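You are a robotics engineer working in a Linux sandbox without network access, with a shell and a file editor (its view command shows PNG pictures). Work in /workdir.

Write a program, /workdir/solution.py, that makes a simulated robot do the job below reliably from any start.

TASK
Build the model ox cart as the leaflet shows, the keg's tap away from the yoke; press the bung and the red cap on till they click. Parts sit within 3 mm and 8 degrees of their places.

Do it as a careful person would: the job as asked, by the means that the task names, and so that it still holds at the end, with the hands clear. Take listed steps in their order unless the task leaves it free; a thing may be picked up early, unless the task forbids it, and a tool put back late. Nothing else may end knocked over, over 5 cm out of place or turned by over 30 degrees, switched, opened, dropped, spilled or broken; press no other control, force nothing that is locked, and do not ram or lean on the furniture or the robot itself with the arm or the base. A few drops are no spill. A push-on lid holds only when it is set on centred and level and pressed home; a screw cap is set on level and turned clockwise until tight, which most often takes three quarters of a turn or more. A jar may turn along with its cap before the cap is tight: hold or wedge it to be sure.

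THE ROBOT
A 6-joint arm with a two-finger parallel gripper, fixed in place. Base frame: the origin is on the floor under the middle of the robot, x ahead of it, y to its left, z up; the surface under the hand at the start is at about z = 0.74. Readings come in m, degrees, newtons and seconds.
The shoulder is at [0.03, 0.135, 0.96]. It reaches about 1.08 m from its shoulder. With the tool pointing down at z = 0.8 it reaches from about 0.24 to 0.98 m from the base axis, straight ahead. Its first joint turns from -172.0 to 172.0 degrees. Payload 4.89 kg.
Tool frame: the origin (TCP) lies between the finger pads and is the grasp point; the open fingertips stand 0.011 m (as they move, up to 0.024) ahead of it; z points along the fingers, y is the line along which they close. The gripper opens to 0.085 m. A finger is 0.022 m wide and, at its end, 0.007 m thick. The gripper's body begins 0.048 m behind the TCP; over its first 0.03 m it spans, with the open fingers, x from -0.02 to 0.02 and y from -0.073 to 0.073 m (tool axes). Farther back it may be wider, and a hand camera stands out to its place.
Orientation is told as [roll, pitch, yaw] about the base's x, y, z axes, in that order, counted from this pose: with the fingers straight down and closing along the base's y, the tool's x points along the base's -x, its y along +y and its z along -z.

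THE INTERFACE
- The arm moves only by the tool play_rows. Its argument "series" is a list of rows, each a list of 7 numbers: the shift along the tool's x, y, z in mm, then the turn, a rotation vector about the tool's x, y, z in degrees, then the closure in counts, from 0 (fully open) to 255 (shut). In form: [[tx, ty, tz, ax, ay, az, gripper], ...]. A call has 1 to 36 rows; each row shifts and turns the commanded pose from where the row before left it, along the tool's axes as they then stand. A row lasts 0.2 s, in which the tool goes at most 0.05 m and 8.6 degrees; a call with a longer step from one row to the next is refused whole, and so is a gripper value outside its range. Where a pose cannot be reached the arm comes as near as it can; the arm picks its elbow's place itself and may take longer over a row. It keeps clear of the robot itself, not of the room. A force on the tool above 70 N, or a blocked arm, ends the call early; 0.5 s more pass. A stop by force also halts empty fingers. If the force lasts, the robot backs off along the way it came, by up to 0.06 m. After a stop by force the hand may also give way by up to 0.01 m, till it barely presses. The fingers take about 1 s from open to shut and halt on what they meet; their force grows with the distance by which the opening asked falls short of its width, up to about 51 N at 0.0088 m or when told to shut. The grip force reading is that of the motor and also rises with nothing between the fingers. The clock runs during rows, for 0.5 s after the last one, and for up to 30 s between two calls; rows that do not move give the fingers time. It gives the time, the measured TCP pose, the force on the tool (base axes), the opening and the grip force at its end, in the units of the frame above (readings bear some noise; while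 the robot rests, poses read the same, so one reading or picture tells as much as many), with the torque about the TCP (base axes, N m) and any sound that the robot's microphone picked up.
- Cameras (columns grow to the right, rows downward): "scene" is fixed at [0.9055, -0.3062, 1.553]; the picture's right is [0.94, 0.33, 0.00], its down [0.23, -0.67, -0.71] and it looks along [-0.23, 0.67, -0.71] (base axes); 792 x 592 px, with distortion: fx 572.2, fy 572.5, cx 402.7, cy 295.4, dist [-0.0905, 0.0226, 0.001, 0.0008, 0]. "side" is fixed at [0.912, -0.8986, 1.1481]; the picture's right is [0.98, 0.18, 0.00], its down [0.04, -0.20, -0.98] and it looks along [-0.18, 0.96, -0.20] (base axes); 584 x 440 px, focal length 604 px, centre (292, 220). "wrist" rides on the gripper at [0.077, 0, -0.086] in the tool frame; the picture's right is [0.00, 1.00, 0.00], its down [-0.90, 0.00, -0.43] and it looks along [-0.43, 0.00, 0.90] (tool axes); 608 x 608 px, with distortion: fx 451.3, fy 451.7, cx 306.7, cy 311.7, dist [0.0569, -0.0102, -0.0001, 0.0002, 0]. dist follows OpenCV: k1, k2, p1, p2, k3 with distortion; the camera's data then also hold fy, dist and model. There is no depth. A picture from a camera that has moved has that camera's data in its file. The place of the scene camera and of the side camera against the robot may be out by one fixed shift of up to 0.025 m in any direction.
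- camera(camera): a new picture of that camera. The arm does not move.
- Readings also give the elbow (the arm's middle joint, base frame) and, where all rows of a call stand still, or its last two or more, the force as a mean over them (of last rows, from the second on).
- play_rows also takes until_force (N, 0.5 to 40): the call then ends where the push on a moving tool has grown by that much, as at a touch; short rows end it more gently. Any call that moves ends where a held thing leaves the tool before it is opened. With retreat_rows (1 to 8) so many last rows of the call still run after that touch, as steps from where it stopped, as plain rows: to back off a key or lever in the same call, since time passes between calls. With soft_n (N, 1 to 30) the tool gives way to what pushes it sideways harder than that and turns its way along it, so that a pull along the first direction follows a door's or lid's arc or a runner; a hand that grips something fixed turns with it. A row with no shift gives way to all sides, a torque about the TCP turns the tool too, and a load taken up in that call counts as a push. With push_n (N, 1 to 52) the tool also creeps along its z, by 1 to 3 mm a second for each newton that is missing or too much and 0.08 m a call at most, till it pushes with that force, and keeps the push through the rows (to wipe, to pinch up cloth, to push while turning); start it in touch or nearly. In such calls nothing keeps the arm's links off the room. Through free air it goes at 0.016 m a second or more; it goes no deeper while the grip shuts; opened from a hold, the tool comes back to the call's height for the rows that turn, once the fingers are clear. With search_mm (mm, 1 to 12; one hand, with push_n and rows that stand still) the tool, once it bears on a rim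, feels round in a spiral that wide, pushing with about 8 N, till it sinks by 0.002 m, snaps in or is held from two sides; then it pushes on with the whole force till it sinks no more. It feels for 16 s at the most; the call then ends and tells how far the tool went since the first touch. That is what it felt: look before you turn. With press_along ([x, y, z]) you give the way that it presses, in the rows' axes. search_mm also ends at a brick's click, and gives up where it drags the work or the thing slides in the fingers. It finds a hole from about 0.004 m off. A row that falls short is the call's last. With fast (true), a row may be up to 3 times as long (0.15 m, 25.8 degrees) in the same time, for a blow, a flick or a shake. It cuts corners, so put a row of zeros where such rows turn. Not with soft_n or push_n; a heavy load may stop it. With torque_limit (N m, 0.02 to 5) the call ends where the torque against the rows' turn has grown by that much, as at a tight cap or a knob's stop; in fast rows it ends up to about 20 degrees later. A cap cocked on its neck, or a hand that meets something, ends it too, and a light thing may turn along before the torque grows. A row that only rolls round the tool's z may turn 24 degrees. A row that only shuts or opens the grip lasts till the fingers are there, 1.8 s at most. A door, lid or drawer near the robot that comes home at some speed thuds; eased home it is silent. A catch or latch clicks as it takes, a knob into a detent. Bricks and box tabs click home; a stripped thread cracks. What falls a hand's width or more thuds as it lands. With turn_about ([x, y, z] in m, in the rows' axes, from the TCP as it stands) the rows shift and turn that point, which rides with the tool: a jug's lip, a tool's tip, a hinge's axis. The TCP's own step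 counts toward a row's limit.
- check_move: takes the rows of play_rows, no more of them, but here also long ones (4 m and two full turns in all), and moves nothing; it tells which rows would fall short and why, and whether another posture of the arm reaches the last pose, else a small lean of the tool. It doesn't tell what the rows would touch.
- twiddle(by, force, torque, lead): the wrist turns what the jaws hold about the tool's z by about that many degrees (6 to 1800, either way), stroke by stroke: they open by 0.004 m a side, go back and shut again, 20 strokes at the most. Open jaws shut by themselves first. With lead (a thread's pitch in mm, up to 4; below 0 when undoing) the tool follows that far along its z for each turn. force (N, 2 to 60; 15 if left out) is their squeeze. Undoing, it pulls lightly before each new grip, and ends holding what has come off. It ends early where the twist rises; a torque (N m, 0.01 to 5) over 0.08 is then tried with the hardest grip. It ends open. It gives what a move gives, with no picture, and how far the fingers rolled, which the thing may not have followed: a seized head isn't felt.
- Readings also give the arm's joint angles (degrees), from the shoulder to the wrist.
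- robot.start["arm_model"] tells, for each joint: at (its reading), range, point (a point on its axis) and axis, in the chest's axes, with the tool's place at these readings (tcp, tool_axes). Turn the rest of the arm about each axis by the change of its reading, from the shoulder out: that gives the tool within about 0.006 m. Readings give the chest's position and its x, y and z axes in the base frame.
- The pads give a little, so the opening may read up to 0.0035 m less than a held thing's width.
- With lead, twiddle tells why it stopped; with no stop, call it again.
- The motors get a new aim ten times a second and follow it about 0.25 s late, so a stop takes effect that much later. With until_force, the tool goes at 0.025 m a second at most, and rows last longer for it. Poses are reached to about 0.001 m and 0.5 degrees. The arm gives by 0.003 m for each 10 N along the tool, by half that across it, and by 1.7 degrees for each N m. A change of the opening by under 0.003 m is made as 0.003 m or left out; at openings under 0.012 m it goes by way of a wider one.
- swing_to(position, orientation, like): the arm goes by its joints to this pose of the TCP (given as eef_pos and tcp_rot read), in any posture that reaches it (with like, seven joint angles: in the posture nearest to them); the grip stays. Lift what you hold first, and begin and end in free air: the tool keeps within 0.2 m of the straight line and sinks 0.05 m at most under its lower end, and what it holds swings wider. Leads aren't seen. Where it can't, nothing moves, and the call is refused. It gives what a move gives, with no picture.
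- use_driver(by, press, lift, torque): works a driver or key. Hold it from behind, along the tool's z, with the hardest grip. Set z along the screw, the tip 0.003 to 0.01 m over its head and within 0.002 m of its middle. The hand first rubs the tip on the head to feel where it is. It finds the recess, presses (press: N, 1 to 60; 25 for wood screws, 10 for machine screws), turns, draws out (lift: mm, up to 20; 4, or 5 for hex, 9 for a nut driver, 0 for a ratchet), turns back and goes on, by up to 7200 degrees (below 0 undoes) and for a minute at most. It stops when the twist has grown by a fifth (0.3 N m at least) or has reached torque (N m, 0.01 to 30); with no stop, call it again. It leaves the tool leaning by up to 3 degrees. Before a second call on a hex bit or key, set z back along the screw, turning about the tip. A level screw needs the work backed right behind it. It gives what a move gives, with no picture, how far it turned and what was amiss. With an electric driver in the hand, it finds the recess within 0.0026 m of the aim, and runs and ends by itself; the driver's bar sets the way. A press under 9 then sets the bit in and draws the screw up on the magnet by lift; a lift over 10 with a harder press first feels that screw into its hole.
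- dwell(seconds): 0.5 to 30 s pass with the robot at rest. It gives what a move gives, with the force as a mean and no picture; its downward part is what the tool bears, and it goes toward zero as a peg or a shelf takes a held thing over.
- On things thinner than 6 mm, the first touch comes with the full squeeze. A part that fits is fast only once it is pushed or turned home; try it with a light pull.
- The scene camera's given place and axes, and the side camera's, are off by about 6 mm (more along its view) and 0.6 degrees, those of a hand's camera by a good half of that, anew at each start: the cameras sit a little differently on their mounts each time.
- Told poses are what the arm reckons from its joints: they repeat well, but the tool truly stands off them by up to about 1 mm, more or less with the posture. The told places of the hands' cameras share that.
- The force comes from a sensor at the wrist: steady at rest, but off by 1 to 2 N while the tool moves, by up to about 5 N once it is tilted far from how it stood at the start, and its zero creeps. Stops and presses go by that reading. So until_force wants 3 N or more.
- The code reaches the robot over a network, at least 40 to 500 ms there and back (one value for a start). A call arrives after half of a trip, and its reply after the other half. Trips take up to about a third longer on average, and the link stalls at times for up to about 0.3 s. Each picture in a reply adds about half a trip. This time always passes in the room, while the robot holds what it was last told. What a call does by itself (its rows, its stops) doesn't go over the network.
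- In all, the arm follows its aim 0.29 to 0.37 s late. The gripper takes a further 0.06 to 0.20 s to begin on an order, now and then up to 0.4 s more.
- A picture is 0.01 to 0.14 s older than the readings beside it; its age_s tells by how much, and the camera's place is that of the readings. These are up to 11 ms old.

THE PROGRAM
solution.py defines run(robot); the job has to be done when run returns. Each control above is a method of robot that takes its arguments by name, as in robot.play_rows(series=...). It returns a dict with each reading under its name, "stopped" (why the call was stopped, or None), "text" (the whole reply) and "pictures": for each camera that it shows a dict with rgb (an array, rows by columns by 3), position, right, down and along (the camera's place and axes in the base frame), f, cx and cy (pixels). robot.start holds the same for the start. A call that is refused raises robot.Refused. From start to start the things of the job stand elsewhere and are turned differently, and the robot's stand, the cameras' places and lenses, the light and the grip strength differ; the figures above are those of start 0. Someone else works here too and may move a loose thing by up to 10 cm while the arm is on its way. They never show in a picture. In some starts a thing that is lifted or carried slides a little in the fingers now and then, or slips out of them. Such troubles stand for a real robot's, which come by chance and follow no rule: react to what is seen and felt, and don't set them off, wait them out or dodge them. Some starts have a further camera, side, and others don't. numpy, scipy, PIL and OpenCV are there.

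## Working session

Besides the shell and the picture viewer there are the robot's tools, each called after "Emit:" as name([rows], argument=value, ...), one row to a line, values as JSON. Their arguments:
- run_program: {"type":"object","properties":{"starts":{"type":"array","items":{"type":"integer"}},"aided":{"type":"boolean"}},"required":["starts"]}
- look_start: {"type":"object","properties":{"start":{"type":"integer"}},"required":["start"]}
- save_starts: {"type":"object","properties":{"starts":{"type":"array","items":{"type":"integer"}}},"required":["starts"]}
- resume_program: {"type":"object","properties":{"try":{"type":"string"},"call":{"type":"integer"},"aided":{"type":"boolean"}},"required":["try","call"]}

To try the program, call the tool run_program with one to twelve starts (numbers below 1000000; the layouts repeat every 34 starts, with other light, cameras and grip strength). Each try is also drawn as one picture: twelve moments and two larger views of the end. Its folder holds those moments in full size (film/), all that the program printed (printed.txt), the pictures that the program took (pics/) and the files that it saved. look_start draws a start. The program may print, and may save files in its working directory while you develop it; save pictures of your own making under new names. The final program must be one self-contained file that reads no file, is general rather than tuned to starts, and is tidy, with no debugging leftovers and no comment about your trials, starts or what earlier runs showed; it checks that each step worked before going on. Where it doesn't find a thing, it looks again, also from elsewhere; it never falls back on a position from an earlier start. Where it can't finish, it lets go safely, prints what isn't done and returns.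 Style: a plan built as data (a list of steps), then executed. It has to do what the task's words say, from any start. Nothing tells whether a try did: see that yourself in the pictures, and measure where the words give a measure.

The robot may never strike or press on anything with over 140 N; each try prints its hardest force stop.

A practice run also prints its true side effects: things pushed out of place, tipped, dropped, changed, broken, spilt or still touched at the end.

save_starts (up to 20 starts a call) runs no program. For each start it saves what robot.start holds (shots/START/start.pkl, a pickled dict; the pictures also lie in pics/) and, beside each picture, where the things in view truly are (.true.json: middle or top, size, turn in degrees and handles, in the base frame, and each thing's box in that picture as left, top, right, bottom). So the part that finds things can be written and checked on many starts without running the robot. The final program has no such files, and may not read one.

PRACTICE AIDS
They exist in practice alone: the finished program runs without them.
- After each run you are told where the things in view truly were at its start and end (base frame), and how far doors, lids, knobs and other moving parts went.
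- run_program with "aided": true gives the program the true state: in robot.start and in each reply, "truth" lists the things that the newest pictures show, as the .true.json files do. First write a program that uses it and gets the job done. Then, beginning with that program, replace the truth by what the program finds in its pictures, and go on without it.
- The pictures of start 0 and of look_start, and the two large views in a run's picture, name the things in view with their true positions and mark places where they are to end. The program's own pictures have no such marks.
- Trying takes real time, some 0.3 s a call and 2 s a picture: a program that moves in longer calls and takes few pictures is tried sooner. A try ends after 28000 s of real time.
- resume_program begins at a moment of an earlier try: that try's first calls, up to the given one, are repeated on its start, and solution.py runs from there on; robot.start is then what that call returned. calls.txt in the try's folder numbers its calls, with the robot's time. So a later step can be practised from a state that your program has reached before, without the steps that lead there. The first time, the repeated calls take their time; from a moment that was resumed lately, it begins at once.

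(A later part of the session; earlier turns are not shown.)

```bash
cd /workdir && cat src/b_shape.py src/d_view.py; cat rv.py lg.sh env.sh ed.py
```

```text
# ---------------------------------------------------------------- shapes

# Each paint's tint against the table's, in the light and in shade: the means, spreads and correlations of
# log R/G, log G/B and log brightness.
TINTS = {
    "table": [((0.00, 0.00, -0.05), (0.025, 0.025, 0.22), (0.7, -0.2, 0.0)),
              ((-0.03, -0.06, -0.46), (0.022, 0.025, 0.2), (0.6, 0.2, 0.2))],
    "white": [((-0.14, -0.18, 0.1), (0.025, 0.03, 0.35), (0.7, -0.1, -0.1))],
    "blue": [((-0.45, -0.37, -0.1), (0.09, 0.045, 0.3), (0.8, 0.2, 0.2)),
             ((-0.4, -0.33, -0.95), (0.15, 0.09, 0.26), (0.85, 0.6, 0.6))],
    "bed": [((0.26, 0.00, -0.23), (0.07, 0.06, 0.22), (0.85, -0.4, -0.2)),
            ((0.27, 0.03, -1.0), (0.12, 0.13, 0.43), (0.9, -0.6, -0.5))],
    "dark": [((0.15, -0.08, -0.6), (0.08, 0.06, 0.3), (0.8, -0.6, -0.4)),
             ((0.34, 0.12, -1.47), (0.17, 0.17, 0.37), (0.8, -0.6, -0.3))],
    "iron": [((-0.04, -0.11, -0.89), (0.07, 0.09, 0.3), (0.85, -0.1, 0.0)),
             ((-0.07, -0.17, -1.08), (0.055, 0.045, 0.28), (0.7, -0.4, -0.2))],
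    "pale": [((-0.04, 0.06, 0.2), (0.042, 0.045, 0.22), (0.8, -0.5, -0.4)),
             ((-0.01, 0.09, -0.38), (0.04, 0.042, 0.26), (0.7, -0.1, 0.1))],
    "oak": [((0.14, 0.28, -0.15), (0.042, 0.093, 0.25), (0.8, -0.5, -0.4)),
            ((0.17, 0.29, -0.79), (0.065, 0.12, 0.36), (0.9, -0.5, -0.5))],
    "brass": [((0.11, 0.48, -0.65), (0.07, 0.185, 0.4), (0.7, -0.75, -0.7)),
              ((0.21, 0.64, -1.13), (0.09, 0.22, 0.24), (0.6, -0.6, -0.5))],
    "red": [((0.8, -0.11, -0.45), (0.15, 0.055, 0.25), (0.4, -0.75, -0.5)),
            ((0.71, 0.03, -1.06), (0.18, 0.09, 0.28), (-0.1, -0.2, -0.4))],
}
PAINTS = list(TINTS)


def lying(z, y=Z, at=(0, 0, 0)):
    """A pose for a primitive whose own z axis runs along z."""
    return pose(at, axes(z, y))


def circle(radius, n=24):
    a = 2 * np.pi * (np.arange(n) + 0.5) / n
    return radius * np.c_[np.cos(a), np.sin(a)]


def rectangle(x0, x1, y0, y1):
    return np.array([[x0, y0], [x1, y0], [x1, y1], [x0, y1]], float)


def mirrored(half):
    """An anticlockwise outline from its right half, given from the bottom up."""
    half = np.array(half, float)
    return np.r_[half, half[::-1] * [-1, 1]]


def creases(hull):
    """Points along the edges of a convex solid, a few millimetres apart."""
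    found = [hull.points[hull.vertices]]
    for face, (corners, neighbours) in enumerate(zip(hull.simplices, hull.neighbors)):
        for k, other in enumerate(neighbours):
            if other > face and hull.equations[face, :3] @ hull.equations[other, :3] < 0.9999:
                a, b = hull.points[np.delete(corners, k)]
                found.append(np.linspace(a, b, int(np.linalg.norm(b - a) / 4) + 2)[1:-1])
    found = np.concatenate(found)
    return found[np.unique(np.round(found / 2.5), axis=0, return_index=True)[1]]


def speckle(hull, spacing):
    """Points strewn evenly over the faces of a convex solid, with their normals."""
    a, b, c = hull.points[hull.simplices].transpose(1, 0, 2)
    areas = np.cumsum(np.linalg.norm(np.cross(b - a, c - a), axis=1) / 2)
    face = np.searchsorted(areas, np.arange(0.5 * spacing ** 2, areas[-1], spacing ** 2))
    u, v = (np.arange(len(face))[:, None] * step % 1 for step in (0.7549, 0.5698))
    u, v = np.where(u + v > 1, 1 - u, u), np.where(u + v > 1, 1 - v, v)
    return np.c_[a[face] + u * (b - a)[face] + v * (c - a)[face], hull.equations[face, :3]]


class Shape:
    """A thing as convex solids (for hiding and touching) and edges (for finding it in pictures)."""

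    def __init__(self):
        self.solids, self.paints, self.lines = [], [], []

    def solid(self, points, paint=None, T=np.eye(4)):
        self.solids.append(apply(T, points))
        self.paints.append(paint)

    def line(self, T, a, b, n1, n2, sharp):
        """Edges from a to b between faces with normals n1 and n2. Unless sharp they show only in outline."""
        R = T[:3, :3]
        n1, n2 = (np.broadcast_to(n, np.shape(a)) @ R.T for n in (n1, n2))
        self.lines.append(np.c_[apply(T, a), apply(T, b), n1, n2, np.broadcast_to(sharp, len(a))])

    def prism(self, outline, lo, hi, paint=None, T=np.eye(4), seen=True):
        outline = np.array(outline, float)
        low, high = (np.c_[outline, np.full(len(outline), z)] for z in (lo, hi))
        side = unit(np.cross(np.roll(low, -1, 0) - low, Z))
        before = np.roll(side, 1, 0)
        if seen:
            self.line(T, low, np.roll(low, -1, 0), side, -Z, True)
            self.line(T, high, np.roll(high, -1, 0), side, Z, True)
            self.line(T, low, high, before, side, (before * side).sum(1) < 0.85)
        pieces = [outline]
        if np.cross(before, side)[:, 2].min() < -1e-6:
            pieces, after, xs = [], np.roll(outline, -1, 0), np.unique(outline[:, 0])
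            for x0, x1 in zip(xs, xs[1:]):
                spans = [(a, b) for a, b in zip(outline, after) if min(a[0], b[0]) <= x0 and max(a[0], b[0]) >= x1]
                pieces.append([(x, a[1] + (b[1] - a[1]) * (x - a[0]) / (b[0] - a[0]))
                               for a, b in spans for x in (x0, x1)])
        for piece in pieces:
            self.solid([(x, y, z) for x, y in piece for z in (lo, hi)], paint, T)

    def box(self, x, y, z, paint=None, T=np.eye(4), seen=True):
        self.prism(rectangle(*x, *y), *z, paint, T, seen)

    def lathe(self, profile, paint=None, T=np.eye(4), n=24, rings=None, seen=True):
        """A convex turned piece from (radius, z) pairs; rings names the corners that show as edges."""
        profile = np.array(profile, float)
        hoops = [np.c_[circle(r, n), np.full(n, z)] for r, z in profile]
        self.solid(np.concatenate([h[::2] for h in hoops]), paint, T)
        if not seen:
            return
        out = unit(np.c_[circle(1, n) + np.roll(circle(1, n), -1, 0), np.zeros(n)])
        normals = [unit(dz * out - dr * Z) for dr, dz in np.diff(profile, axis=0)]
        normals = [np.tile(-Z, (n, 1))] + normals + [np.tile(Z, (n, 1))]
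        for i, hoop in enumerate(hoops):
            sharp = normals[i][0] @ normals[i + 1][0] < 0.5 if rings is None else i in rings
            self.line(T, hoop, np.roll(hoop, -1, 0), normals[i], normals[i + 1], sharp)
            if i:
                self.line(T, hoops[i - 1], hoop, normals[i], np.roll(normals[i], 1, 0), False)

    def rim(self, points, normal, T=np.eye(4)):
        """The rim of a hole."""
        self.line(T, points, np.roll(points, -1, 0), normal, normal, True)

    def opening(self, outline, z, T=np.eye(4)):
        self.rim(np.c_[outline, np.full(len(outline), z)], Z, T)

    def bore(self, radius, x, y, barrel, T):
        """The rim of a hole down z into a barrel of that radius which lies along x."""
        xy = circle(radius, 16)
        points = np.c_[xy + (x, y), np.sqrt(barrel ** 2 - xy[:, 1] ** 2)]
        self.rim(points, unit((points - (0, y, 0)) * (0, 1, 1)), T)

    def done(self):
        self.edges = np.concatenate(self.lines) if self.lines else np.zeros((0, 13))
        hulls = [ConvexHull(s) for s in self.solids]
        faces = [np.unique(np.round(h.equations, 4), axis=0) for h in hulls]
        self.planes = np.concatenate(faces).astype(np.float32)
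        self.first = np.cumsum([0] + [len(f) for f in faces[:-1]])
        self.corners = np.concatenate(self.solids)
        self.lo, self.hi = self.corners.min(0), self.corners.max(0)
        self.middle = (self.lo + self.hi) / 2
        self.radius = np.linalg.norm(self.corners - self.middle, axis=1).max()
        self.cloud = np.concatenate([creases(h) for h in hulls])
        spacing = np.sqrt(sum(h.area for h in hulls) / 600)
        dots = [speckle(h, spacing) for h in hulls]
        paints = np.repeat([PAINTS.index(p) if p else -1 for p in self.paints], [len(d) for d in dots])
        dots = np.concatenate(dots)
        bare = (self.distance(dots[:, :3] + 0.3 * dots[:, 3:]) > 0) & (paints >= 0)
        self.dots, self.normals, self.paint = dots[bare, :3], dots[bare, 3:], paints[bare]
        return self

    def repaint(self, paint, where):
        self.paint[where(*self.dots.T)] = PAINTS.index(paint)
        return self

    def distance(self, points):
        """A lower bound of each point's distance, below zero inside."""
        d = points.astype(np.float32) @ self.planes[:, :3].T + self.planes[:, 3]
        return np.maximum.reduceat(d, self.first, 1).min(1)

    def hides(self, points, eye, grown=-0.25):
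        """Which points this shape hides from the eye."""
        hidden = np.zeros(len(points), bool)
        way = unit(eye - points)
        near = np.linalg.norm(np.cross(way, self.middle - points), axis=1) < self.radius + abs(grown)
        if near.any():
            height = points[near].astype(np.float32) @ self.planes[:, :3].T + (self.planes[:, 3] - np.float32(grown))
            rate = way[near].astype(np.float32) @ self.planes[:, :3].T + np.float32(1e-9)
            reach = -height / rate
            enter = np.maximum.reduceat(np.where(rate < 0, reach, 0), self.first, 1)
            leave = np.minimum.reduceat(np.where(rate > 0, reach, 1e4), self.first, 1)
            far = np.linalg.norm(eye - points[near], axis=1)[:, None]
            hidden[near] = ((leave > np.maximum(enter, 0) + 0.2) & (enter < far)).any(1)
        return hidden

    def samples(self, eye, spacing):
        """Points on the edges that face the eye: edge numbers, places along them, and whether in outline."""
        a, b, n1, n2, sharp = np.split(self.edges, [3, 6, 9, 12], 1)
        way = unit(eye - (a + b) / 2)
        f1, f2 = (n1 * way).sum(1), (n2 * way).sum(1)
        outline = f1 * f2 <= 0
        use = np.flatnonzero(outline | (sharp[:, 0] > 0) & (np.maximum(f1, f2) > 0.2))
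        ends = np.r_[0, np.cumsum(np.linalg.norm(np.cross(b[use] - a[use], way[use]), axis=1))]
        along = np.arange(spacing / 2, ends[-1], spacing)
        i = np.searchsorted(ends, along) - 1
        return use[i], (along - ends[i]) / (ends[i + 1] - ends[i]), outline[use[i]]


def gaps(points, things, limit):
    """Each point's distance from the nearest of the things, which are (shape, pose) pairs, up to a limit."""
    found = np.full(len(points), float(limit))
    for shape, T in things:
        local = (points - T[:3, 3]) @ T[:3, :3]
        near = np.all((local > shape.lo - limit) & (local < shape.hi + limit), 1)
        if near.any():
            found[near] = np.minimum(found[near], shape.distance(local[near]))
    return found


# ---------------------------------------------------------------- pictures and edge fitting

FINE = 32  # steps to a grey level in a view's image


def camera_pose(picture):
    R = Rotation.from_matrix(np.c_[picture["right"], picture["down"], picture["along"]]).as_matrix()
    return pose(1000 * np.array(picture["position"]), R)


class View:
    """A picture freed of distortion, where it was taken from, and the shapes that ride with the camera and block it."""

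    def __init__(self, picture, T, tool=None, blockers=()):
        self.T, self.tool, self.blockers = T, tool, list(blockers)
        rgb = np.asarray(picture["rgb"], np.uint8)
        self.size = np.array(rgb.shape[1::-1])
        lens = np.array([[picture["f"], 0, picture["cx"]], [0, picture.get("fy", picture["f"]), picture["cy"]], Z])
        bend = np.array(picture.get("dist", np.zeros(5)), float)
        self.lens = cv2.getOptimalNewCameraMatrix(lens, bend, self.size, 0)[0]
        maps = cv2.initUndistortRectifyMap(lens, bend, None, self.lens, self.size, cv2.CV_32FC1)
        rgb = cv2.remap(rgb, *maps, cv2.INTER_CUBIC, borderMode=cv2.BORDER_REPLICATE)
        self.image = cv2.GaussianBlur(rgb.astype(np.int16) * FINE, (0, 0), 0.6)
        self.focal, self.centre = np.diag(self.lens)[:2], self.lens[:2, 2]

    def code(self, uv=None):
        """The colours of some pixels, or of all, as numbers into a palette."""
        colours = self.image if uv is None else self.image[uv[..., 1], uv[..., 0]]
        return colours // (4 * FINE) @ np.array([4096, 64, 1], np.int32)

    def slope(self):
        """The direction in which the brightness changes, shortened where it barely does."""
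        grey = cv2.GaussianBlur(np.log(self.image @ np.full(3, 1 / 3 / FINE, np.float32) + 15), (0, 0), 1.5)
        dx, dy = cv2.Sobel(grey, cv2.CV_32F, 1, 0), cv2.Sobel(grey, cv2.CV_32F, 0, 1)
        return np.dstack([dx, dy]) / (np.hypot(dx, dy) + 0.3)[..., None]

    def project(self, points):
        c = (points - self.T[:3, 3]) @ self.T[:3, :3]
        return c[..., :2] / np.maximum(c[..., 2:], 1.0) * self.focal + self.centre

    def on_level(self, uv, z):
        xy = (np.asarray(uv, float) - self.centre) / self.focal
        way = np.concatenate([xy, np.ones(xy.shape[:-1] + (1,))], -1) @ self.T[:3, :3].T
        return self.T[:3, 3] + way * (z - self.T[2, 3]) / np.minimum(way[..., 2:], -0.02)

    def from_above(self, image, corner, cell, count):
        """The image laid onto a level square grid that begins at a corner."""
        H = self.lens @ self.T[:3, :3].T @ np.c_[cell * X, cell * Y, corner - self.T[:3, 3]]
        laid = cv2.warpPerspective(image, H, (count, count), flags=cv2.WARP_INVERSE_MAP + cv2.INTER_LINEAR)
        if H[2, 2] + count * np.minimum(H[2, :2], 0).sum() < 0:
            laid[H[2, 0] * np.arange(count) < -H[2, 1] * np.arange(count)[:, None] - H[2, 2]] = 0
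        return laid

    def inside(self, uv, margin=3):
        return np.all((uv > margin) & (uv < self.size - 1 - margin), -1)

    def sees(self, points, others=()):
        """Which points lie in the picture with nothing in front of them."""
        seen = self.inside(self.project(points))
        for shape, T in [*self.blockers, *others]:
            back = inv(T)
            seen[seen] = ~shape.hides(apply(back, points[seen]), apply(back, self.T[:3, 3]), 0.3)
        return seen

    def covered(self, things, paints=None):
        """A mask of the pixels that the things' solids cover, or only their solids of some paints."""
        mask = np.zeros(self.size[::-1], np.uint8)
        for shape, T in things:
            for solid, paint in zip(shape.solids, shape.paints):
                if paints is None or paint in paints:
                    uv = self.project(apply(T, solid)).clip(-2e4, 2e4)
                    cv2.fillConvexPoly(mask, cv2.convexHull(uv.astype(np.int32)), 1)
        return cv2.dilate(mask, np.ones((5, 5), np.uint8)) > 0


def read(image, uv):
    uv = uv.astype(np.float32)
    return cv2.remap(image, uv[..., 0], uv[..., 1], cv2.INTER_LINEAR, borderMode=cv2.BORDER_REPLICATE)


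class Trace:
    """The visible edges of a shape at a pose, as points of one view with the normals across them."""

    def __init__(self, shape, T, view, others=(), count=350):
        eye = apply(inv(T), view.T[:3, 3])
        pixel = np.linalg.norm(eye - shape.middle) / view.focal[0]
        self.slack = np.clip(0.45 / pixel, 1.0, 1.6)
        edge, t, outline = shape.samples(eye, max(2.0 * pixel, min(14 * shape.radius / count, 9 * pixel)))
        a, b = shape.edges[edge, :3], shape.edges[edge, 3:6]
        local = a + t[:, None] * (b - a)
        keep = view.sees(apply(T, local), others) if len(local) else np.zeros(0, bool)
        if keep.any():
            keep[keep] = ~shape.hides(local[keep], eye)
        self.view, self.edge, self.t, self.outline, self.local = view, edge[keep], t[keep], outline[keep], local[keep]
        points = apply(T, self.local)
        self.uv = view.project(points)
        along = unit(view.project(points + 0.1 * unit(b - a)[keep] @ T[:3, :3].T) - self.uv)
        self.normal = along[:, ::-1] * [1, -1]

    def support(self, poses):
        """For each of many nearby poses, how much of these edges the picture would show."""
        points = self.local[::3] @ poses[:, :3, :3].transpose(0, 2, 1) + poses[:, None, :3, 3]
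        return (dot(read(self.view.slope(), self.view.project(points)), self.normal[::3]) ** 2).sum(1)

    def search(self, reach):
        """For each point, the offset (px) of the best picture edge within reach, and its contrast."""
        if not len(self.uv):
            self.offset = self.contrast = self.goal = np.zeros(0)
            return self
        s = np.arange(-reach - 1, reach + 1.01, 0.5)
        line = self.uv[:, None] + s[:, None] * self.normal[:, None]
        side = (self.normal[:, ::-1] * [1, -1])[:, None]
        profile = sum(read(self.view.image, line + k * side) for k in (-1, 0, 1)) / np.float32(3 * FINE)
        slope = np.linalg.norm(profile[:, 2:] - profile[:, :-2], axis=2)
        mid = slope[:, 1:-1]
        peak = (mid >= slope[:, :-2]) & (mid > slope[:, 2:])
        contrast = mid / (20 + profile[:, 2:-2].mean(2))
        merit = peak * np.minimum(contrast, 0.3) * np.exp(-0.5 * (s[2:-2] / (0.6 * reach)) ** 2)
        i, rows = merit.argmax(1), np.arange(len(mid))
        before, here, after = slope[rows, i], slope[rows, i + 1], slope[rows, i + 2]
        self.offset = s[i + 2] + 0.25 * np.clip((after - before) / (2 * here - before - after + 1e-6), -1, 1)
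        self.contrast = contrast[rows, i] * peak[rows, i]
        self.goal = ((self.uv + self.offset[:, None] * self.normal) * self.normal).sum(1)
        return self

    def errors(self, T, scale):
        """Misfits (px) at pose T, their weights, the points, and the misfits' gradients by the points."""
        points = apply(T, self.local)
        miss = self.goal - (self.view.project(points) * self.normal).sum(1)
        weight = np.clip((self.contrast - 0.03) / 0.1, 0, 1) * np.clip(1 - (miss / scale) ** 2, 0, 1) ** 2
        c = (points - self.view.T[:3, 3]) @ self.view.T[:3, :3]
        across = np.c_[self.normal, -(self.normal * c[:, :2]).sum(1) / c[:, 2]] * self.view.focal[0] / c[:, 2:]
        return miss, weight, points, across @ self.view.T[:3, :3].T


def nudged(T, step):
    """T shifted (mm) and turned about its own origin (degrees) in the outer axes."""
    return pose(T[:3, 3] + step[:3], from_rotvec(step[3:]) @ T[:3, :3])


def gradient(points, across, about):
    return np.c_[across, np.radians(np.cross(points - about, across))]


def stiffness(spread, R=np.eye(3)):
    """The weights that hold a pose within a spread (mm, degrees) along and about the axes R."""
    B = np.kron(np.eye(2), R)
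    return B / np.square(np.asarray(spread, float)) @ B.T


def offset(T, U, point):
    """The shift of one of T's points, and the turn, that take T to U."""
    return np.r_[apply(U, point) - apply(T, point), rotvec(U[:3, :3] @ T[:3, :3].T)]


def fit(shape, T, views, stiff, others=(), reaches=(6, 4, 3, 2), prior=None, pivot=None):
    """Refines a pose on the edges in the views, held to the prior as stiffly as given."""
    prior, pivot = T if prior is None else prior, shape.middle if pivot is None else pivot
    for reach in reaches:
        traces = [t.search(reach) for t in (Trace(shape, T, v, others) for v in views) if len(t.uv)]
        for scale in (1.5, 1.0, 0.7):
            H, g = stiff.copy(), stiff @ offset(T, prior, pivot)
            for trace in traces:
                miss, weight, points, across = trace.errors(T, max(scale * reach, 1.3))
                J = gradient(points, across, apply(T, pivot))
                weight = weight / (0.5 * reach) ** 2
                H, g = H + J.T @ (J * weight[:, None]), g + J.T @ (weight * miss)
            step = np.linalg.solve(H, g)
            T = shifted(pivoted(T, from_rotvec(step[3:]), pivot), step[:3])
    return T


def agreement(shape, T, views, others=()):
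    """The share of a shape's visible edges that the views show, and how many edge points were looked at."""
    traces = [Trace(shape, T, v, others).search(2) for v in views]
    hits = np.concatenate([[]] + [(np.abs(t.offset) < t.slack) * np.clip((t.contrast - 0.03) / 0.07, 0, 1) for t in traces])
    return (hits.mean() if len(hits) else 0.0), len(hits)
from fake import *
def getrun(r): return sorted(glob.glob(f'/workdir/runs/{int(str(r).split("_")[0]):03d}_start{str(r).split("_")[1] if "_" in str(r) else "*"}'))[0]
def pic(run,n):
    p=pickle.load(open(f'{run}/mine/{n}.pkl','rb')); p['rgb']=cv2.imdecode(p['rgb'],1); return p
def events(run): return pickle.load(open(f'{run}/ev.pkl','rb'))
def restore(run,e):
    b=Builder(Fake(0)); sc=b.scene; sc.mount,sc.told=e['mount'],e['told']; sc.arm.opening=e['opening']
    sc.things=[Thing(k,T) for k,T,h in e['things']]
    for t,(k,T,h) in zip(sc.things,e['things']): t.host=sc.things[h] if h is not None else None
    sc.held=sc.things[e['held']] if e['held'] is not None else None; sc.in_hand=e['in_hand']
    b.done={n:sc.things[i] for n,i in e['fitted'].items()}
    if os.path.exists(f'{run}/pal.pkl'): sc.palette=pickle.load(open(f'{run}/pal.pkl','rb')).astype('f4')
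    return b,sc
def overlay(sc,v,s=1.5,extra=(),box=None):
    im=cv2.resize((v.image[:,:,::-1]//32).astype("u1"),None,fx=s,fy=s,interpolation=cv2.INTER_CUBIC)
    B=sc.bodies()+([(sc.held.shape,v.tool@sc.in_hand)] if sc.held else [])+list(extra)
    for i,(S,T) in enumerate(B+[(pads_shape(round(sc.arm.opening,1)),v.tool)]):
        bl=v.blockers
        if i==len(B): v.blockers=[]
        t=Trace(S,T,v,B[:i]+B[i+1:],count=500).search(2); v.blockers=bl
        for u,o,c in zip(t.uv,t.offset,t.contrast):
            p=(u+.5)*s-.5; cv2.circle(im,(int(p[0]*16),int(p[1]*16)),11,(0,255,0) if abs(o)<1 and c>.05 else (255,0,255),-1,cv2.LINE_AA,4)
    if box: im=im[int(box[1]*s):int(box[3]*s),int(box[0]*s):int(box[2]*s)]
    return im
if __name__=='__main__':
    run=getrun(sys.argv[1]); E=events(run); ims=[]; s=float(os.environ.get('S',1.2)); box=eval(os.environ.get('BOX','None'))
    for n in map(int,sys.argv[2:]):
        m=min([e['pic'] for e in E if e['pic']>=n] or [E[-1]['pic']]); e=[e for e in E if e['pic']==m][-1]
        b,sc=restore(run,e); v=sc.view(pic(run,n))
        ims.append(overlay(sc,v,s,[(SHAPES[e['kind']],e['T'])] if e['tag']=='spot' and e['T'] is not None else [],box) if not os.environ.get('RAW') else cv2.resize((v.image[:,:,::-1]//32).astype("u1"),None,fx=s,fy=s))
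    sheet(ims,'v/a.png',int(os.environ.get('C',2 if len(ims) in (2,4) else 3)),1,sys.argv[2:])
#!/bin/bash
# lg.sh run from to [grep -v pattern]
f=$(ls -d runs/$(printf %03d ${1%%_*})_start$( [[ $1 == *_* ]] && echo ${1##*_} || echo '*') | head -1)/log.txt
awk -v a=$2 -v b=$3 '{n=substr($1,2)+0; if(n>=a&&n<=b)print}' $f | grep -v "feel 40 False\|feel 15 False\|${4:-zzzz}" | sed 's/array(//g; s/  */ /g; s/\[ /[/g' | cut -c1-${W:-170}
export OMP_NUM_THREADS=1 OPENBLAS_NUM_THREADS=1
def sub(f,a,b,n=1):
    f='/workdir/src/'+[x for x in __import__('os').listdir('/workdir/src') if x.startswith(f+'_')][0]
    s=open(f).read(); assert s.count(a)==n,(f,a,s.count(a)); open(f,'w').write(s.replace(a,b))
```

```bash
cd /workdir && cat src/e_find.py; cat score.py; python score.py 17
```

```text
# ---------------------------------------------------------------- finding things

def tint(rgb):
    c = np.log(rgb + 6.0)
    return np.stack([c[..., 0] - c[..., 1], c[..., 1] - c[..., 2], c.mean(-1)], -1)


def palette_from(views):
    """For each pixel code, the chance of each paint. The commonest colour at table height is the table's."""
    tints = []
    for view in views:
        uv = np.mgrid[4:view.size[0]:8, 4:view.size[1]:8].reshape(2, -1).T
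        reach = np.linalg.norm(view.on_level(uv, TABLE)[:, :2], axis=1)
        uv = uv[(reach > 550) & (reach < 900)]
        tints.append(tint(view.image[uv[:, 1], uv[:, 0]] / FINE))
    tints = np.concatenate(tints)
    table = np.median(tints, 0)
    for _ in range(12):
        weight = np.exp(-0.5 * (((tints - table) / (0.03, 0.03, 0.3)) ** 2).sum(1))
        table = weight @ tints / weight.sum()
    colours = tint(np.mgrid[2:256:4, 2:256:4, 2:256:4].reshape(3, -1).T) - table
    chances = np.zeros((len(colours), len(TINTS)), np.float32)
    for number, paint in enumerate(PAINTS):
        for share, (mean, spread, (a, b, c)) in zip((2, 0.5) if paint == "table" else (1, 0.7), TINTS[paint]):
            C = np.outer(spread, spread) * np.array([[1, a, b], [a, 1, c], [b, c, 1]])
            far = (((colours - mean) @ np.linalg.inv(C)) * (colours - mean)).sum(1)
            chances[:, number] += share * (1 + far / 8) ** -5.5 / np.sqrt(np.linalg.det(C))
    chances /= chances.sum(1, keepdims=True) + 0.3
    browns = [PAINTS.index("bed"), PAINTS.index("dark")]
    chances[:, browns] += 0.6 * chances[:, browns[::-1]]
    chances[:, PAINTS.index("white")] = np.interp(colours[:, 1], (-0.4, -0.28, -0.16, -0.02), (0, 1, 1, 0))
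    return chances


def shown_dots(shape, T, view, others):
    """Which of a shape's painted points a view shows."""
    points = apply(T, shape.dots + 0.5 * shape.normals)
    use = (unit(view.T[:3, 3] - points) * (shape.normals @ T[:3, :3].T)).sum(1) > 0.3
    use[use] = view.sees(points[use], [(shape, T), *others])
    return use


def paint_match(shape, poses, views, shown, palette):
    """For each pose, how well the colours in the views fit a shape's paints."""
    total = np.zeros(len(poses))
    for view, use in zip(views, shown):
        points = shape.dots[use] @ poses[:, :3, :3].transpose(0, 2, 1) + poses[:, None, :3, 3]
        uv = (view.project(points) + 0.5).clip(0, view.size - 1).astype(int)
        total += palette[view.code(uv), shape.paint[use]].sum(1)
    return total / max(1, np.sum(shown))


def settle(shape, T, views, others, palette, spread, seed=0):
    """Moves a rough pose, by about the spread (mm, degrees), to where the colours fit best."""
    chance = np.random.default_rng(seed)
    for scale in (1.0, 0.5):
        shown = [shown_dots(shape, T, v, others) for v in views]
        centre, width = np.zeros(6), scale * np.array(spread, float)
        for _ in range(5):
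            steps = centre + width * chance.standard_normal((48, 6))
            poses = np.tile(np.eye(4), (len(steps), 1, 1))
            poses[:, :3, :3] = Rotation.from_rotvec(steps[:, 3:], degrees=True).as_matrix() @ T[:3, :3]
            poses[:, :3, 3] = apply(T, shape.middle) + steps[:, :3] - poses[:, :3, :3] @ shape.middle
            value = paint_match(shape, poses, views, shown, palette) - 0.002 * ((steps / spread) ** 2).sum(1)
            best = steps[np.argsort(-value)[:8]]
            centre, width = best.mean(0), 0.7 * best.std(0) + 0.35 * width
        T = shifted(pivoted(T, from_rotvec(centre[3:]), shape.middle), centre[:3])
    return T


def merit(shape, T, views, others, palette):
    """From 0 to 1: how surely the views show this shape at this pose."""
    share, count = agreement(shape, T, views, others)
    match = paint_match(shape, T[None], views, [shown_dots(shape, T, v, others) for v in views], palette)[0]
    return share * min(1.0, 0.15 + 1.3 * match) * count / (count + 8)


@functools.cache
def stencils(kind):
    """For each way to rest: its pose, points on top with their paints, and points just outside the outline."""
    shape, found = SHAPES[kind], []
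    for rest in RESTS[kind][:2 if kind == "keg" else None]:
        top = np.flatnonzero((shape.normals @ rest[2, :3] > 0.5)
                             & ~shape.hides(shape.dots + 0.5 * shape.normals, apply(inv(rest), 1e4 * Z)))
        top = top[np.linspace(0, len(top) - 1, min(len(top), 36)).astype(int)]
        corners = apply(rest, shape.corners)
        ring = (corners[:, None, :2] + circle(3 + shape.radius / 12, 8)).reshape(-1, 2)
        ring = ring[np.resize(ConvexHull(ring).vertices, len(ConvexHull(ring).vertices) + 1)]
        walked = np.r_[0, np.cumsum(np.linalg.norm(np.diff(ring, axis=0), axis=1))]
        stops = np.linspace(0, walked[-1], 20, endpoint=False)
        halo = np.c_[(*(np.interp(stops, walked, c) for c in ring.T), np.full(20, min(12, corners[:, 2].mean())))]
        if kind == "hem":
            halo = np.repeat(halo[halo[:, 1] < 8], 2, 0)
        found.append((rest, apply(rest, shape.dots[top]), shape.paint[top], halo))
    return found


def footholds(xy, fixtures):
    """The level places at these points where something could lie: on the table or on top of a fixture."""
    found = []
    for level in (0, 7, 14.6, 18, 28, 104):
        points = np.c_[xy, np.full(len(xy), TABLE + level)]
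        below, above = (gaps(points + dz * Z, fixtures, 2) for dz in (-3, 3.5))
        found.append(points[((below < 0) | (level == 0)) & (above > 0)])
    return np.concatenate(found)


def guesses(kind, views, others, fixtures, palette, centre, span):
    """Rough poses within span of a centre at which the views show a thing's paints, unexplained by other things."""
    shape = SHAPES[kind]
    paints = np.unique(shape.paint)
    cell = np.clip(shape.radius / 20, 2, 5)
    count = int(2 * (span + 1.5 * shape.radius + 20) / cell)
    corner = centre[:2] - cell * count / 2
    tall = [(s, T) for s, T in others if not any(s is f for f, _ in fixtures)]
    images, chances = [], (150 * palette[:, paints]).astype(np.uint8)
    for view in views:
        seen = ~view.covered([*view.blockers, *tall])
        fresh = seen & ~view.covered(fixtures, [PAINTS[p] for p in paints])
        images.append(np.dstack([chances[view.code()] * fresh[..., None], seen * np.uint8(150)]))

    @functools.cache
    def layer(level):
        total = np.zeros((count, count, len(paints) + 1), np.uint16)
        for view, image in zip(views, images):
            total += view.from_above(image, np.r_[corner, TABLE + 6 * level], cell, count)
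        return (total[..., :-1] * (np.float32(150) / (total[..., -1:] + 60))).astype(np.uint8).reshape(-1, len(paints)).T.copy()

    def rate(places, yaws):
        rates = np.zeros((len(yaws), len(places)), np.float32)
        cells = np.round((places[:, :2] - corner) / cell).astype(int) @ (1, count)
        steps = np.array([np.round((points @ turn(Z, yaw).T)[:, :2] / cell).astype(int) @ (1, count) for yaw in yaws])
        for ground in np.unique(places[:, 2]):
            on = np.flatnonzero(places[:, 2] == ground)
            levels = np.round((points[:, 2] + ground - TABLE) / 6).astype(int)
            rates[:, on] = sum(np.float32(w / 150) * layer(level)[c].take(cells[on] + step[:, None], mode="clip")
                               for w, level, c, step in zip(weights, levels, channels, steps.T))
        return rates

    ticks = np.arange(-span, span + 1, 2 * cell)
    grid = np.stack(np.meshgrid(ticks, ticks), -1).reshape(-1, 2) + centre[:2]
    wanted = (np.linalg.norm(grid - centre[:2], axis=1) <= span + cell) & (np.linalg.norm(grid, axis=1) < REACH + shape.radius)
    places = footholds(grid[wanted], fixtures)
    found = []
    for rest, dots, paint, halo in stencils(kind):
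        points, weights = np.r_[dots, halo], np.r_[np.full(len(dots), 1 / len(dots)), np.full(len(halo), -0.7 / len(halo))]
        channels = np.searchsorted(paints, np.r_[paint, np.full(len(halo), np.bincount(paint).argmax())])
        inner, outer = np.sort(np.linalg.norm(halo[:, :2], axis=1))[[0, -1]]
        likely = places[rate(places, (0, 45, 90, 135)).max(0) > 0.03]
        yaws = np.arange(0, 360, 10.0)
        rates = rate(likely, yaws)
        for _ in range(6):
            if not rates.size or rates.max() < 0.08:
                break
            i, j = np.unravel_index(rates.argmax(), rates.shape)
            close = np.linalg.norm(likely - likely[j], axis=1) < 0.7 * outer
            alike = np.abs((yaws - yaws[i] + 180) % 360 - 180) < (50 if outer > 1.2 * inner else 181)
            rates[np.ix_(alike, close)] = -1
            fine = likely[j] + cell * np.array([(x, y, 0) for x in range(-3, 4) for y in range(-3, 4)])
            turns = yaws[i] + np.arange(-8, 9, 2)
            finer = rate(fine, turns)
            i, j = np.unravel_index(finer.argmax(), finer.shape)
            found.append((finer.max(), pose(fine[j], turn(Z, turns[i])) @ rest))
    found.sort(key=lambda f: -f[0])
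    return [T for value, T in found[:8] if value > 0.5 * found[0][0]]


def keg_turned_right(T, views, others, palette):
    """The keg's body looks alike all round and from both ends: its tap and bung hole tell how it lies."""
    trials = []
    for end, roll in itertools.product((0, 180), np.arange(0, 360, 15)):
        U = T @ pose(R=turn(Z, end) @ turn(X, roll))
        U = fit(SHAPES["fittings"], U, views, stiffness((0.3, 0.3, 0.3, 8, 0.3, 0.3), U[:3, :3]), others, (6, 3), None, 0 * X)
        trials.append((merit(SHAPES["fittings"], U, views, others, palette), U))
    return fit(SHAPES["keg"], max(trials, key=lambda t: t[0])[1], views, stiffness((2, 2, 2, 3, 3, 3)), others, (3, 2))


def best_outlined(shape, T, poses, views, others):
    """Of many poses near T, the one whose edges the views show best."""
    traces = [Trace(shape, T, view, others) for view in views]
    return poses[np.argmax(sum(t.support(poses) for t in traces if len(t.uv)))]


def leaflet_at(hem, views, others, palette):
    """How well the views show a leaflet that stands at a hem, with its print or its back to the robot, and its pose."""
    shape, found = SHAPES["leaflet"], []
    steps = np.array([pose((x, y, 0), turn(Z, a)) for x in range(-90, 91, 5) for y in range(-18, 19, 4) for a in range(-3, 4)])
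    strip = np.array([(x, y, 1.66 * y) for x in range(-200, 201, 8) for y in range(10, 60, 6)])
    for printed, side in ((True, np.eye(4)), (False, pose(190 * Y, turn(Z, 180)))):
        T = best_outlined(shape, hem @ side, hem @ steps @ side, views, others)
        T = fit(shape, T, views, stiffness((8, 8, 0.1, 0.02, 0.02, 3)), others)
        points = apply(T @ inv(side), strip)
        codes = np.concatenate([v.code(v.project(points[v.sees(points, others)]).astype(int)) for v in views])
        inked = palette[codes, PAINTS.index("dark")].sum() > 0.07 * len(codes)
        share, count = agreement(shape, T, views, others)
        found.append((share * count / (count + 60) - 0.2 * (inked != printed), T))
    return max(found, key=lambda f: f[0])


def best_fit(kind, starts, views, others, palette):
    """The best pose that can be made of some rough ones, and its merit."""
    shape, fixture = SHAPES[kind], SHAPES[kind].radius > 80

    def refined(T, spread, seed=None):
        near = [v for v in views if v.inside(v.project(apply(T, shape.middle)), -0.6 * shape.radius)]
        if seed is not None:
            T = settle(shape, T, near, others, palette, spread, seed)
        T = fit(shape, T, near, stiffness(np.maximum(spread, (0, 0, 1, 0, 0, 0))), others)
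        return merit(shape, T, near, others, palette), T, near

    level = (8, 8, 0.1, 0.02, 0.02, 6) if fixture else (3, 3, 0.1, 0.5, 0.5, 8)
    seeds = [0] if fixture else [None, 0]
    trials = [refined(T, level, seed) for T in starts for seed in seeds]
    trials.sort(key=lambda t: -t[0])
    if not trials:
        return 0.0, None
    if fixture:
        steps = np.array([shifted(pivoted(np.eye(4), turn(Z, a), shape.middle), (x, y, 0))
                          for x in range(-18, 19, 3) for y in range(-18, 19, 3) for a in np.arange(-10.5, 11, 1.5)])
        trials += [refined(best_outlined(shape, T, T @ steps, near, others), level) for _, T, near in trials[:3]]
    else:
        for seed, (_, T, _) in enumerate([trials[0]] + trials[:4]):
            value, T, near = refined(T, (3, 3, 4, 10, 10, 8), seed or None)
            trials.append((value - 0.03, T, near))
    value, T, near = max(trials, key=lambda t: t[0])
    if kind == "keg" and value > 0.3:
        T = keg_turned_right(T, near, others, palette)
        value = merit(shape, T, near, others, palette)
    return value, T
from rv import *
WANT={'cart wheel':[(-45,67,78),(-45,-67,78)],'linchpin':[(-45,91.8,84.8),(-45,-91.8,84.8)],'keg saddle':[(-73,0,109),(-17,0,109)],'little keg':[(-56.9,0,140)],'bung':[(-45,0,173)],'stake':[(x,y,135.5) for x,y in STAKE_HOLES],'yoke':[(135.4,0,100.5)],'yoke cap':[(135.4,0,128)]}
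def score(run):
    n=max(int(f[:-4]) for f in os.listdir(run+'/mine')); tr=pic(run,n)['truth']
    if not tr: return ''
    fr=[t for t in tr if t['name']=='cart frame']
    if not fr: return 'no frame'
    F=pose(1000*np.array(fr[0]['centre'])*(1,1,0)+TABLE*Z,turn(Z,fr[0]['yaw'])); out={}
    e=events(run)[-1]; mine=[T for k,T,h in e['things'] if k=='frame'][0]
    if angle(mine[:3,0],F[:3,0])<1: F[:3,:3]=turn(Z,bearing(mine[:3,0]))
    for t in tr:
        if t['name'] in WANT:
            p=apply(inv(F),1000*np.array(t['centre'])); d=np.linalg.norm(np.array(WANT[t['name']])-p,axis=1).min()
            out.setdefault(t['name'].split()[-1],[]).append((d,t.get('tilt',0)))
    return ' '.join(f"{k}{len(v)}:{max(d for d,_ in v):.1f}/{max(a for _,a in v)}" for k,v in out.items())
if __name__=='__main__':
    for run in sorted(glob.glob(f'/workdir/runs/{int(sys.argv[1]):03d}_start*')): print(run[14:],score(run))
017_start10 wheel2:1.2/90 linchpin2:0.8/5 stake6:1.4/0 saddle2:0.5/0 keg1:0.7/0 yoke1:0.7/0 bung1:0.9/0
017_start11 wheel2:1.2/90 linchpin2:101.2/90 stake6:320.5/0 saddle2:316.8/0 keg1:568.6/0 yoke1:459.5/0 bung1:302.8/90
017_start12 wheel2:23.2/99 linchpin2:28.7/10 stake6:121.0/93 saddle2:16.0/9 keg1:19.0/9 yoke1:14.2/9 bung1:22.0/9
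017_start13 wheel2:1.4/90 linchpin2:0.7/5 stake6:1.7/0 saddle2:0.8/0 keg1:0.6/0 yoke1:0.5/0 bung1:0.4/1
017_start14 wheel2:15.1/85 linchpin2:30.9/32 stake6:214.3/90 saddle2:11.1/5 keg1:289.8/113 yoke1:11.4/5 bung1:344.7/112
017_start15 wheel2:1.4/90 linchpin2:1.2/5 stake6:1.2/0 saddle2:0.9/0 keg1:0.5/0 yoke1:0.8/0 bung1:0.5/0
017_start18 wheel2:1.1/90 linchpin2:1.6/6 stake6:1.2/0 saddle2:1.2/0 keg1:0.5/0 yoke1:1.1/0 bung1:0.2/0
017_start4 wheel2:1.1/90 linchpin2:112.5/90 stake6:324.0/0 saddle2:390.9/0 keg1:361.7/0 yoke1:305.6/0 bung1:461.9/90
017_start6 wheel2:1.2/90 linchpin2:0.9/3 stake6:0.8/0 saddle2:0.7/0 keg1:1.2/0 yoke1:1.0/0 bung1:1.1/0
017_start8 wheel2:1.1/90 linchpin2:1.4/5 stake6:1.0/0 saddle2:0.9/0 keg1:0.6/0 yoke1:0.9/0 bung1:0.5/0
```

```bash
cd /workdir && for s in 12 14 6 8 10 13 15 18; do f=runs/017_start$s/log.txt; n=$(grep -n "take cap" $f | tail -1 | cut -d: -f1); n1=$(grep -n "take cap" $f | head -1 | cut -d: -f1); echo "== $s"; awk -v a=$n1 'NR>=a' $f | grep -v "feel 40 False\|feel 15 False" | sed 's/array(//g; s/  */ /g; s/\[ /[/g' | cut -c1-150 | grep -m 14 -A0 "take cap\|sight\|feel 9\|bear\|TEXT\|sits cap"; done
```

```text
== 12
[383 p93 1160s] take cap [881.78 253.27 750.67] cost 1.0 tilt 0 0 ((0, 0, 7.5), [0., 1., 0.]), 18) open 29 29
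[384 p93 1163s] TEXT None ['stops so far: 1, the hardest at 70 N'] [-0.8, 0.4, -0.6]
--
[386 p94 1165s] TEXT None ['stops so far: 1, the hardest at 70 N'] [-0.6, 0.4, -0.8]
[387 p94 1166s] TEXT None ['stops so far: 1, the hardest at 70 N'] [-0.1, 0.3, -0.5]
[388 p94 1169s] TEXT None ['stops so far: 1, the hardest at 70 N'] [-0.3, -0.2, 0.0]
--
[389 p94 1171s] TEXT None ['stops so far: 1, the hardest at 70 N'] [0.0, -0.3, -0.1]
[390 p94 1175s] TEXT None ['stops so far: 1, the hardest at 70 N'] [0.3, 0.2, -0.7]
--
[391 p94 1183s] TEXT None ['stops so far: 1, the hardest at 70 N'] [0.3, -0.1, -0.2]
[392 p94 1189s] TEXT None ['stops so far: 1, the hardest at 70 N'] [-0.3, 0.0, 0.0]
[393 p95 1190s] sight 1.0 1 [1.31 -0.01 1.74 0.02 -3.74 0.01]
--
[394 p95 1192s] TEXT None ['stops so far: 1, the hardest at 70 N'] [-0.2, 0.0, -0.1]
[395 p95 1197s] TEXT stopped in row 7: the force on the tool changed by as much as was asked; the commanded pose now lies on the row's line, as far al
[395 p95 1197s] feel 9 True before [0.46 0.19 -0.51] after [0.41 -0.15 10.97 -0.12 0.15 0. ] [-1.2 -0.5 0.9]
[396 p95 1202s] TEXT None ['stops so far: 1, the hardest at 70 N'] [-1.8, -1.1, 3.1]
== 14
[366 p91 1091s] take cap [862.54 275.94 750.02] cost 0.8 tilt 0 0 ((0, 0, 7.5), [0., 1., 0.]), 18) open 29 29
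--
[377 p93 1133s] sight 1.0 1 [1.21 0.02 1.81 0.13 -3.59 -0.02]
--
[379 p93 1142s] TEXT stopped in row 9: the force on the tool changed by as much as was asked; the commanded pose now lies on the row's line, as far al
[379 p93 1142s] feel 9 True before [-0.33 0.29 -0.02] after [-0.7 1.29 5.76 0.06 0.05 -0.09] [-1.8 5.3 0.3]
--
[382 p94 1158s] sight 0.97 1 [-0.09 -0.21 0.23 1. -1.92 0.07]
--
[384 p94 1187s] TEXT stopped in row 24: the held thing left the tool; the commanded pose is now the measured one ['heard: thud'] [-0.6, 1.9, 0.4]
== 6
[350 p87 1124s] take cap [674.51 440.54 750.13] cost 0.9 tilt 1 0 ((0, 0, 7.5), [0., 1., 0.]), 18) open 29 29
--
[360 p89 1149s] sight 1.0 1 [-0.02 -0.08 -0.13 0.15 0.59 0. ]
--
[362 p89 1158s] TEXT stopped in row 10: the force on the tool changed by as much as was asked; the commanded pose now lies on the row's line, as far a
[362 p89 1158s] feel 9 True before [0.1 -0.06 -0.38] after [0.07 -0.27 2.66 -0.09 0.12 -0.07] [-0.9 -1.3 -1.8]
--
[366 p90 1168s] sits cap True 0.88 [0.08 -0. 0.5 ] [0.7 -0.27 0. ]
--
[377 p94 1202s] sits cap True 0.89 [-0.02 0.15 1.11] [0.77 0.28 -0. ]
== 8
[425 p100 1224s] take cap [630.07 183.3 750.05] cost 0.8 tilt 0 0 ((0, 0, 7.5), [0., 1., 0.]), 18) open 29 29
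--
[435 p102 1250s] sight 0.99 1 [0.11 -0.07 -0.05 0.01 0.6 0.04]
--
[437 p102 1259s] feel 9 True before [-0.15 0.24 -0.86] after [0. 0.34 4.07 0.05 0.19 0.06] [-0.5 -0.6 1.1]
[438 p102 1264s] bear [-1.16 -0.28 11.2 ] [0.3 0.1 -0.4 0.03 -0.14 -0. ] [-1.4 -1.2 8.6]
[439 p102 1269s] TEXT None ['heard: snap'] [-4.2, -1.8, 14.9]
[439 p102 1269s] bear [-1.2 -0.27 18.2 ] [0. -0.3 -0.8 -0. 0. 0.1] [-4.2 -1.8 14.9]
--
[443 p103 1280s] sits cap True 0.91 [0.09 -0.17 0.37] [-0.02 1.34 -0. ]
--
[453 p107 1308s] sits cap True 0.95 [-0.09 0.3 1.28] [-0.27 -0.48 -0. ]
== 10
[367 p91 1215s] take cap [791.37 395.17 750.13] cost 0.8 tilt 0 0 ((0, 0, 7.5), [0., 1., 0.]), 18) open 29 29
--
[377 p93 1247s] sight 0.98 1 [-0.22 -0.09 -0.22 0.21 0.24 -0.02]
--
[379 p93 1254s] feel 9 True before [0.37 0.7 -0.33] after [0.14 0.61 8.93 -0.07 -0.13 0.06] [-0.4 -1. -0.3]
[380 p93 1260s] bear [-0.4 -0.78 12.3 ] [0. -0.3 -4.5 0. 0. 0. ] [-1.3 -1.5 3.6]
[381 p93 1266s] TEXT None ['heard: snap'] [-4.4, -4.5, 17.8]
[381 p93 1266s] bear [-0.41 -0.77 19.3 ] [-0.3 -0.4 -1.1 -0.08 -0.06 0. ] [-4.4 -4.5 17.8]
--
[385 p94 1279s] sits cap True 0.84 [0.22 -0.07 0.22] [-0.02 1.67 0. ]
--
[394 p98 1310s] sits cap True 0.91 [-0.05 0.19 1.14] [0.36 0.5 0. ]
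== 13
[395 p97 1219s] take cap [536.41 154.32 749.32] cost 1.5 tilt 0 0 ((0, 0, 7.5), [0., 1., 0.]), 18) open 29 29
--
[405 p99 1247s] sight 0.94 1 [-0.01 0.06 -0.13 -0.42 0.59 0. ]
--
[407 p99 1255s] feel 9 True before [-0.55 0.37 -0.15] after [-0.68 0.23 3.98 0.4 -0.05 0.04] [0.6 -1.1 1.4]
[408 p99 1260s] TEXT None ['heard: snap'] [-1.6, -2.7, 9.7]
[408 p99 1260s] bear [0.31 -0.39 12.1 ] [0.3 -0.3 -1.2 -0.01 -0.14 0. ] [-1.6 -2.7 9.7]
--
[412 p100 1271s] sits cap True 0.92 [0.22 -0.02 0.72] [0.22 0.01 0. ]
--
[423 p104 1306s] sits cap True 0.92 [0.18 -0.19 1.1 ] [-0.43 0. -0. ]
== 15
[367 p91 1181s] take cap [823.02 100.4 750.33] cost 0.7 tilt 0 0 ((0, 0, 7.5), [0., 1., 0.]), 18) open 29 29
--
[377 p93 1214s] sight 0.96 1 [0.28 -0.04 0.06 0.31 0.67 -0. ]
--
[379 p93 1223s] feel 9 True before [0.07 0.28 -0.37] after [0.47 0.5 4.08 -0.17 -0.15 0.33] [0. -0.2 0.7]
[380 p93 1228s] TEXT None ['heard: snap'] [-2.8, -2.4, 8.6]
[380 p93 1228s] bear [-0.12 -1.02 11.5 ] [-0.4 -0.1 -1. -0.04 0.09 0. ] [-2.8 -2.4 8.6]
--
[384 p94 1238s] sits cap True 0.91 [0.13 -0.03 0.67] [0.34 0.18 -0. ]
--
[394 p98 1266s] sits cap True 0.95 [0.06 0.13 0.98] [-0.34 -0.18 0. ]
== 18
[494 p121 1520s] take cap [914.59 429.22 749.53] cost 2.9 tilt 15 15 ((0, 0, 7.5), [0., 1., 0.]), 18) open 29 29
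--
[504 p123 1545s] sight 1.0 1 [0.11 -0.01 -0.1 0.05 0.33 -0.01]
--
[506 p123 1553s] feel 9 False before [-0.09 0.47 -0.41] after [0.32 0.6 4.02 0.1 -0. -0.07] [-0.8 0.1 7.4]
[507 p123 1558s] TEXT None ['heard: snap'] [0.5, -0.1, 9.5]
[507 p123 1558s] bear [-0.02 1.02 13.2 ] [-0.5 -0.3 -1. -0.06 -0.21 -0.05] [0.5 -0.1 9.5]
--
[511 p124 1570s] sits cap True 0.9 [0.18 0.35 1.13] [0.47 -2.69 -0. ]
--
[520 p128 1596s] sits cap True 0.95 [0. 0.05 1.03] [1.05 -0.53 0. ]
```

```bash
cd /workdir && W=330 ./lg.sh 17_12 393 402 | sed 's/stops so far: 1, the hardest at 70 N//' ; W=330 ./lg.sh 17_14 377 383
```

```text
[393 p95 1190s] sight 1.0 1 [1.31 -0.01 1.74 0.02 -3.74 0.01]
[393 p95 1190s] refit frame True 0.87 [0.13 0.19 0.02 -0.04 -0.02 0.14]
[394 p95 1192s] TEXT None [''] [-0.2, 0.0, -0.1]
[395 p95 1197s] TEXT stopped in row 7: the force on the tool changed by as much as was asked; the commanded pose now lies on the row's line, as far along as the tool got [''] [-1.2, -0.5, 0.9]
[395 p95 1197s] feel 9 True before [0.46 0.19 -0.51] after [0.41 -0.15 10.97 -0.12 0.15 0. ] [-1.2 -0.5 0.9]
[396 p95 1202s] TEXT None [''] [-1.8, -1.1, 3.1]
[396 p95 1202s] bear [-0.23 -0.01 11.9 ] [-0.4 -0.5 -4.1 0. 0. 0. ] [-1.8 -1.1 3.1]
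[397 p95 1208s] TEXT None ['heard: snap', ''] [-5.4, -2.8, 15.4]
[397 p95 1208s] bear [-0.25 -0.01 18.9 ] [-0.7 -0.2 -1.4 0.07 -0.07 -0. ] [-5.4 -2.8 15.4]
[398 p95 1213s] TEXT None [''] [-0.5, -0.3, 0.9]
[399 p95 1225s] TEXT None [''] [-2.8, 2.2, -11.6]
[399 p95 1225s] feel 25 False before [0. 0. 0.] after [-0.73 0.48 -2.63 -0.33 0.09 0.02] [-2.8 2.2 -11.6]
[400 p96 1226s] sight 0.97 1 [-0.08 -0.06 0.15 0.37 -1.4 0.03]
[400 p96 1226s] refit frame False 0.08 [0. 0. 0. 0. 0. 0.]
[400 p96 1226s] PRINT fit cap: the frame is not where it was
[401 p96 1233s] TEXT None [''] [-1.2, -0.2, -9.8]
[402 p96 1261s] TEXT stopped in row 28: the force on the tool passed its limit at 70 N (the readings are from after the stop); the commanded pose is now the measured one ['heard: thud', 'stops so far: 2, the hardest at 70 N'] [-1.2, 1.0, -4.9]
[377 p93 1133s] sight 1.0 1 [1.21 0.02 1.81 0.13 -3.59 -0.02]
[377 p93 1133s] refit frame True 0.85 [0.45 0.04 -0.08 -0.09 -0.09 0.18]
[379 p93 1142s] TEXT stopped in row 9: the force on the tool changed by as much as was asked; the commanded pose now lies on the row's line, as far along as the tool got ['heard: snap'] [-1.8, 5.3, 0.3]
[379 p93 1142s] feel 9 True before [-0.33 0.29 -0.02] after [-0.7 1.29 5.76 0.06 0.05 -0.09] [-1.8 5.3 0.3]
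[381 p93 1157s] feel 25 False before [0. 0. 0.] after [0.91 -0.58 0.86 -0.11 0.41 -0.07] [-0.7 1.8 -9.1]
[382 p94 1158s] sight 0.97 1 [-0.09 -0.21 0.23 1. -1.92 0.07]
[382 p94 1158s] refit frame False 0.26 [0. 0. 0. 0. 0. 0.]
[382 p94 1158s] PRINT fit cap: the frame is not where it was
```

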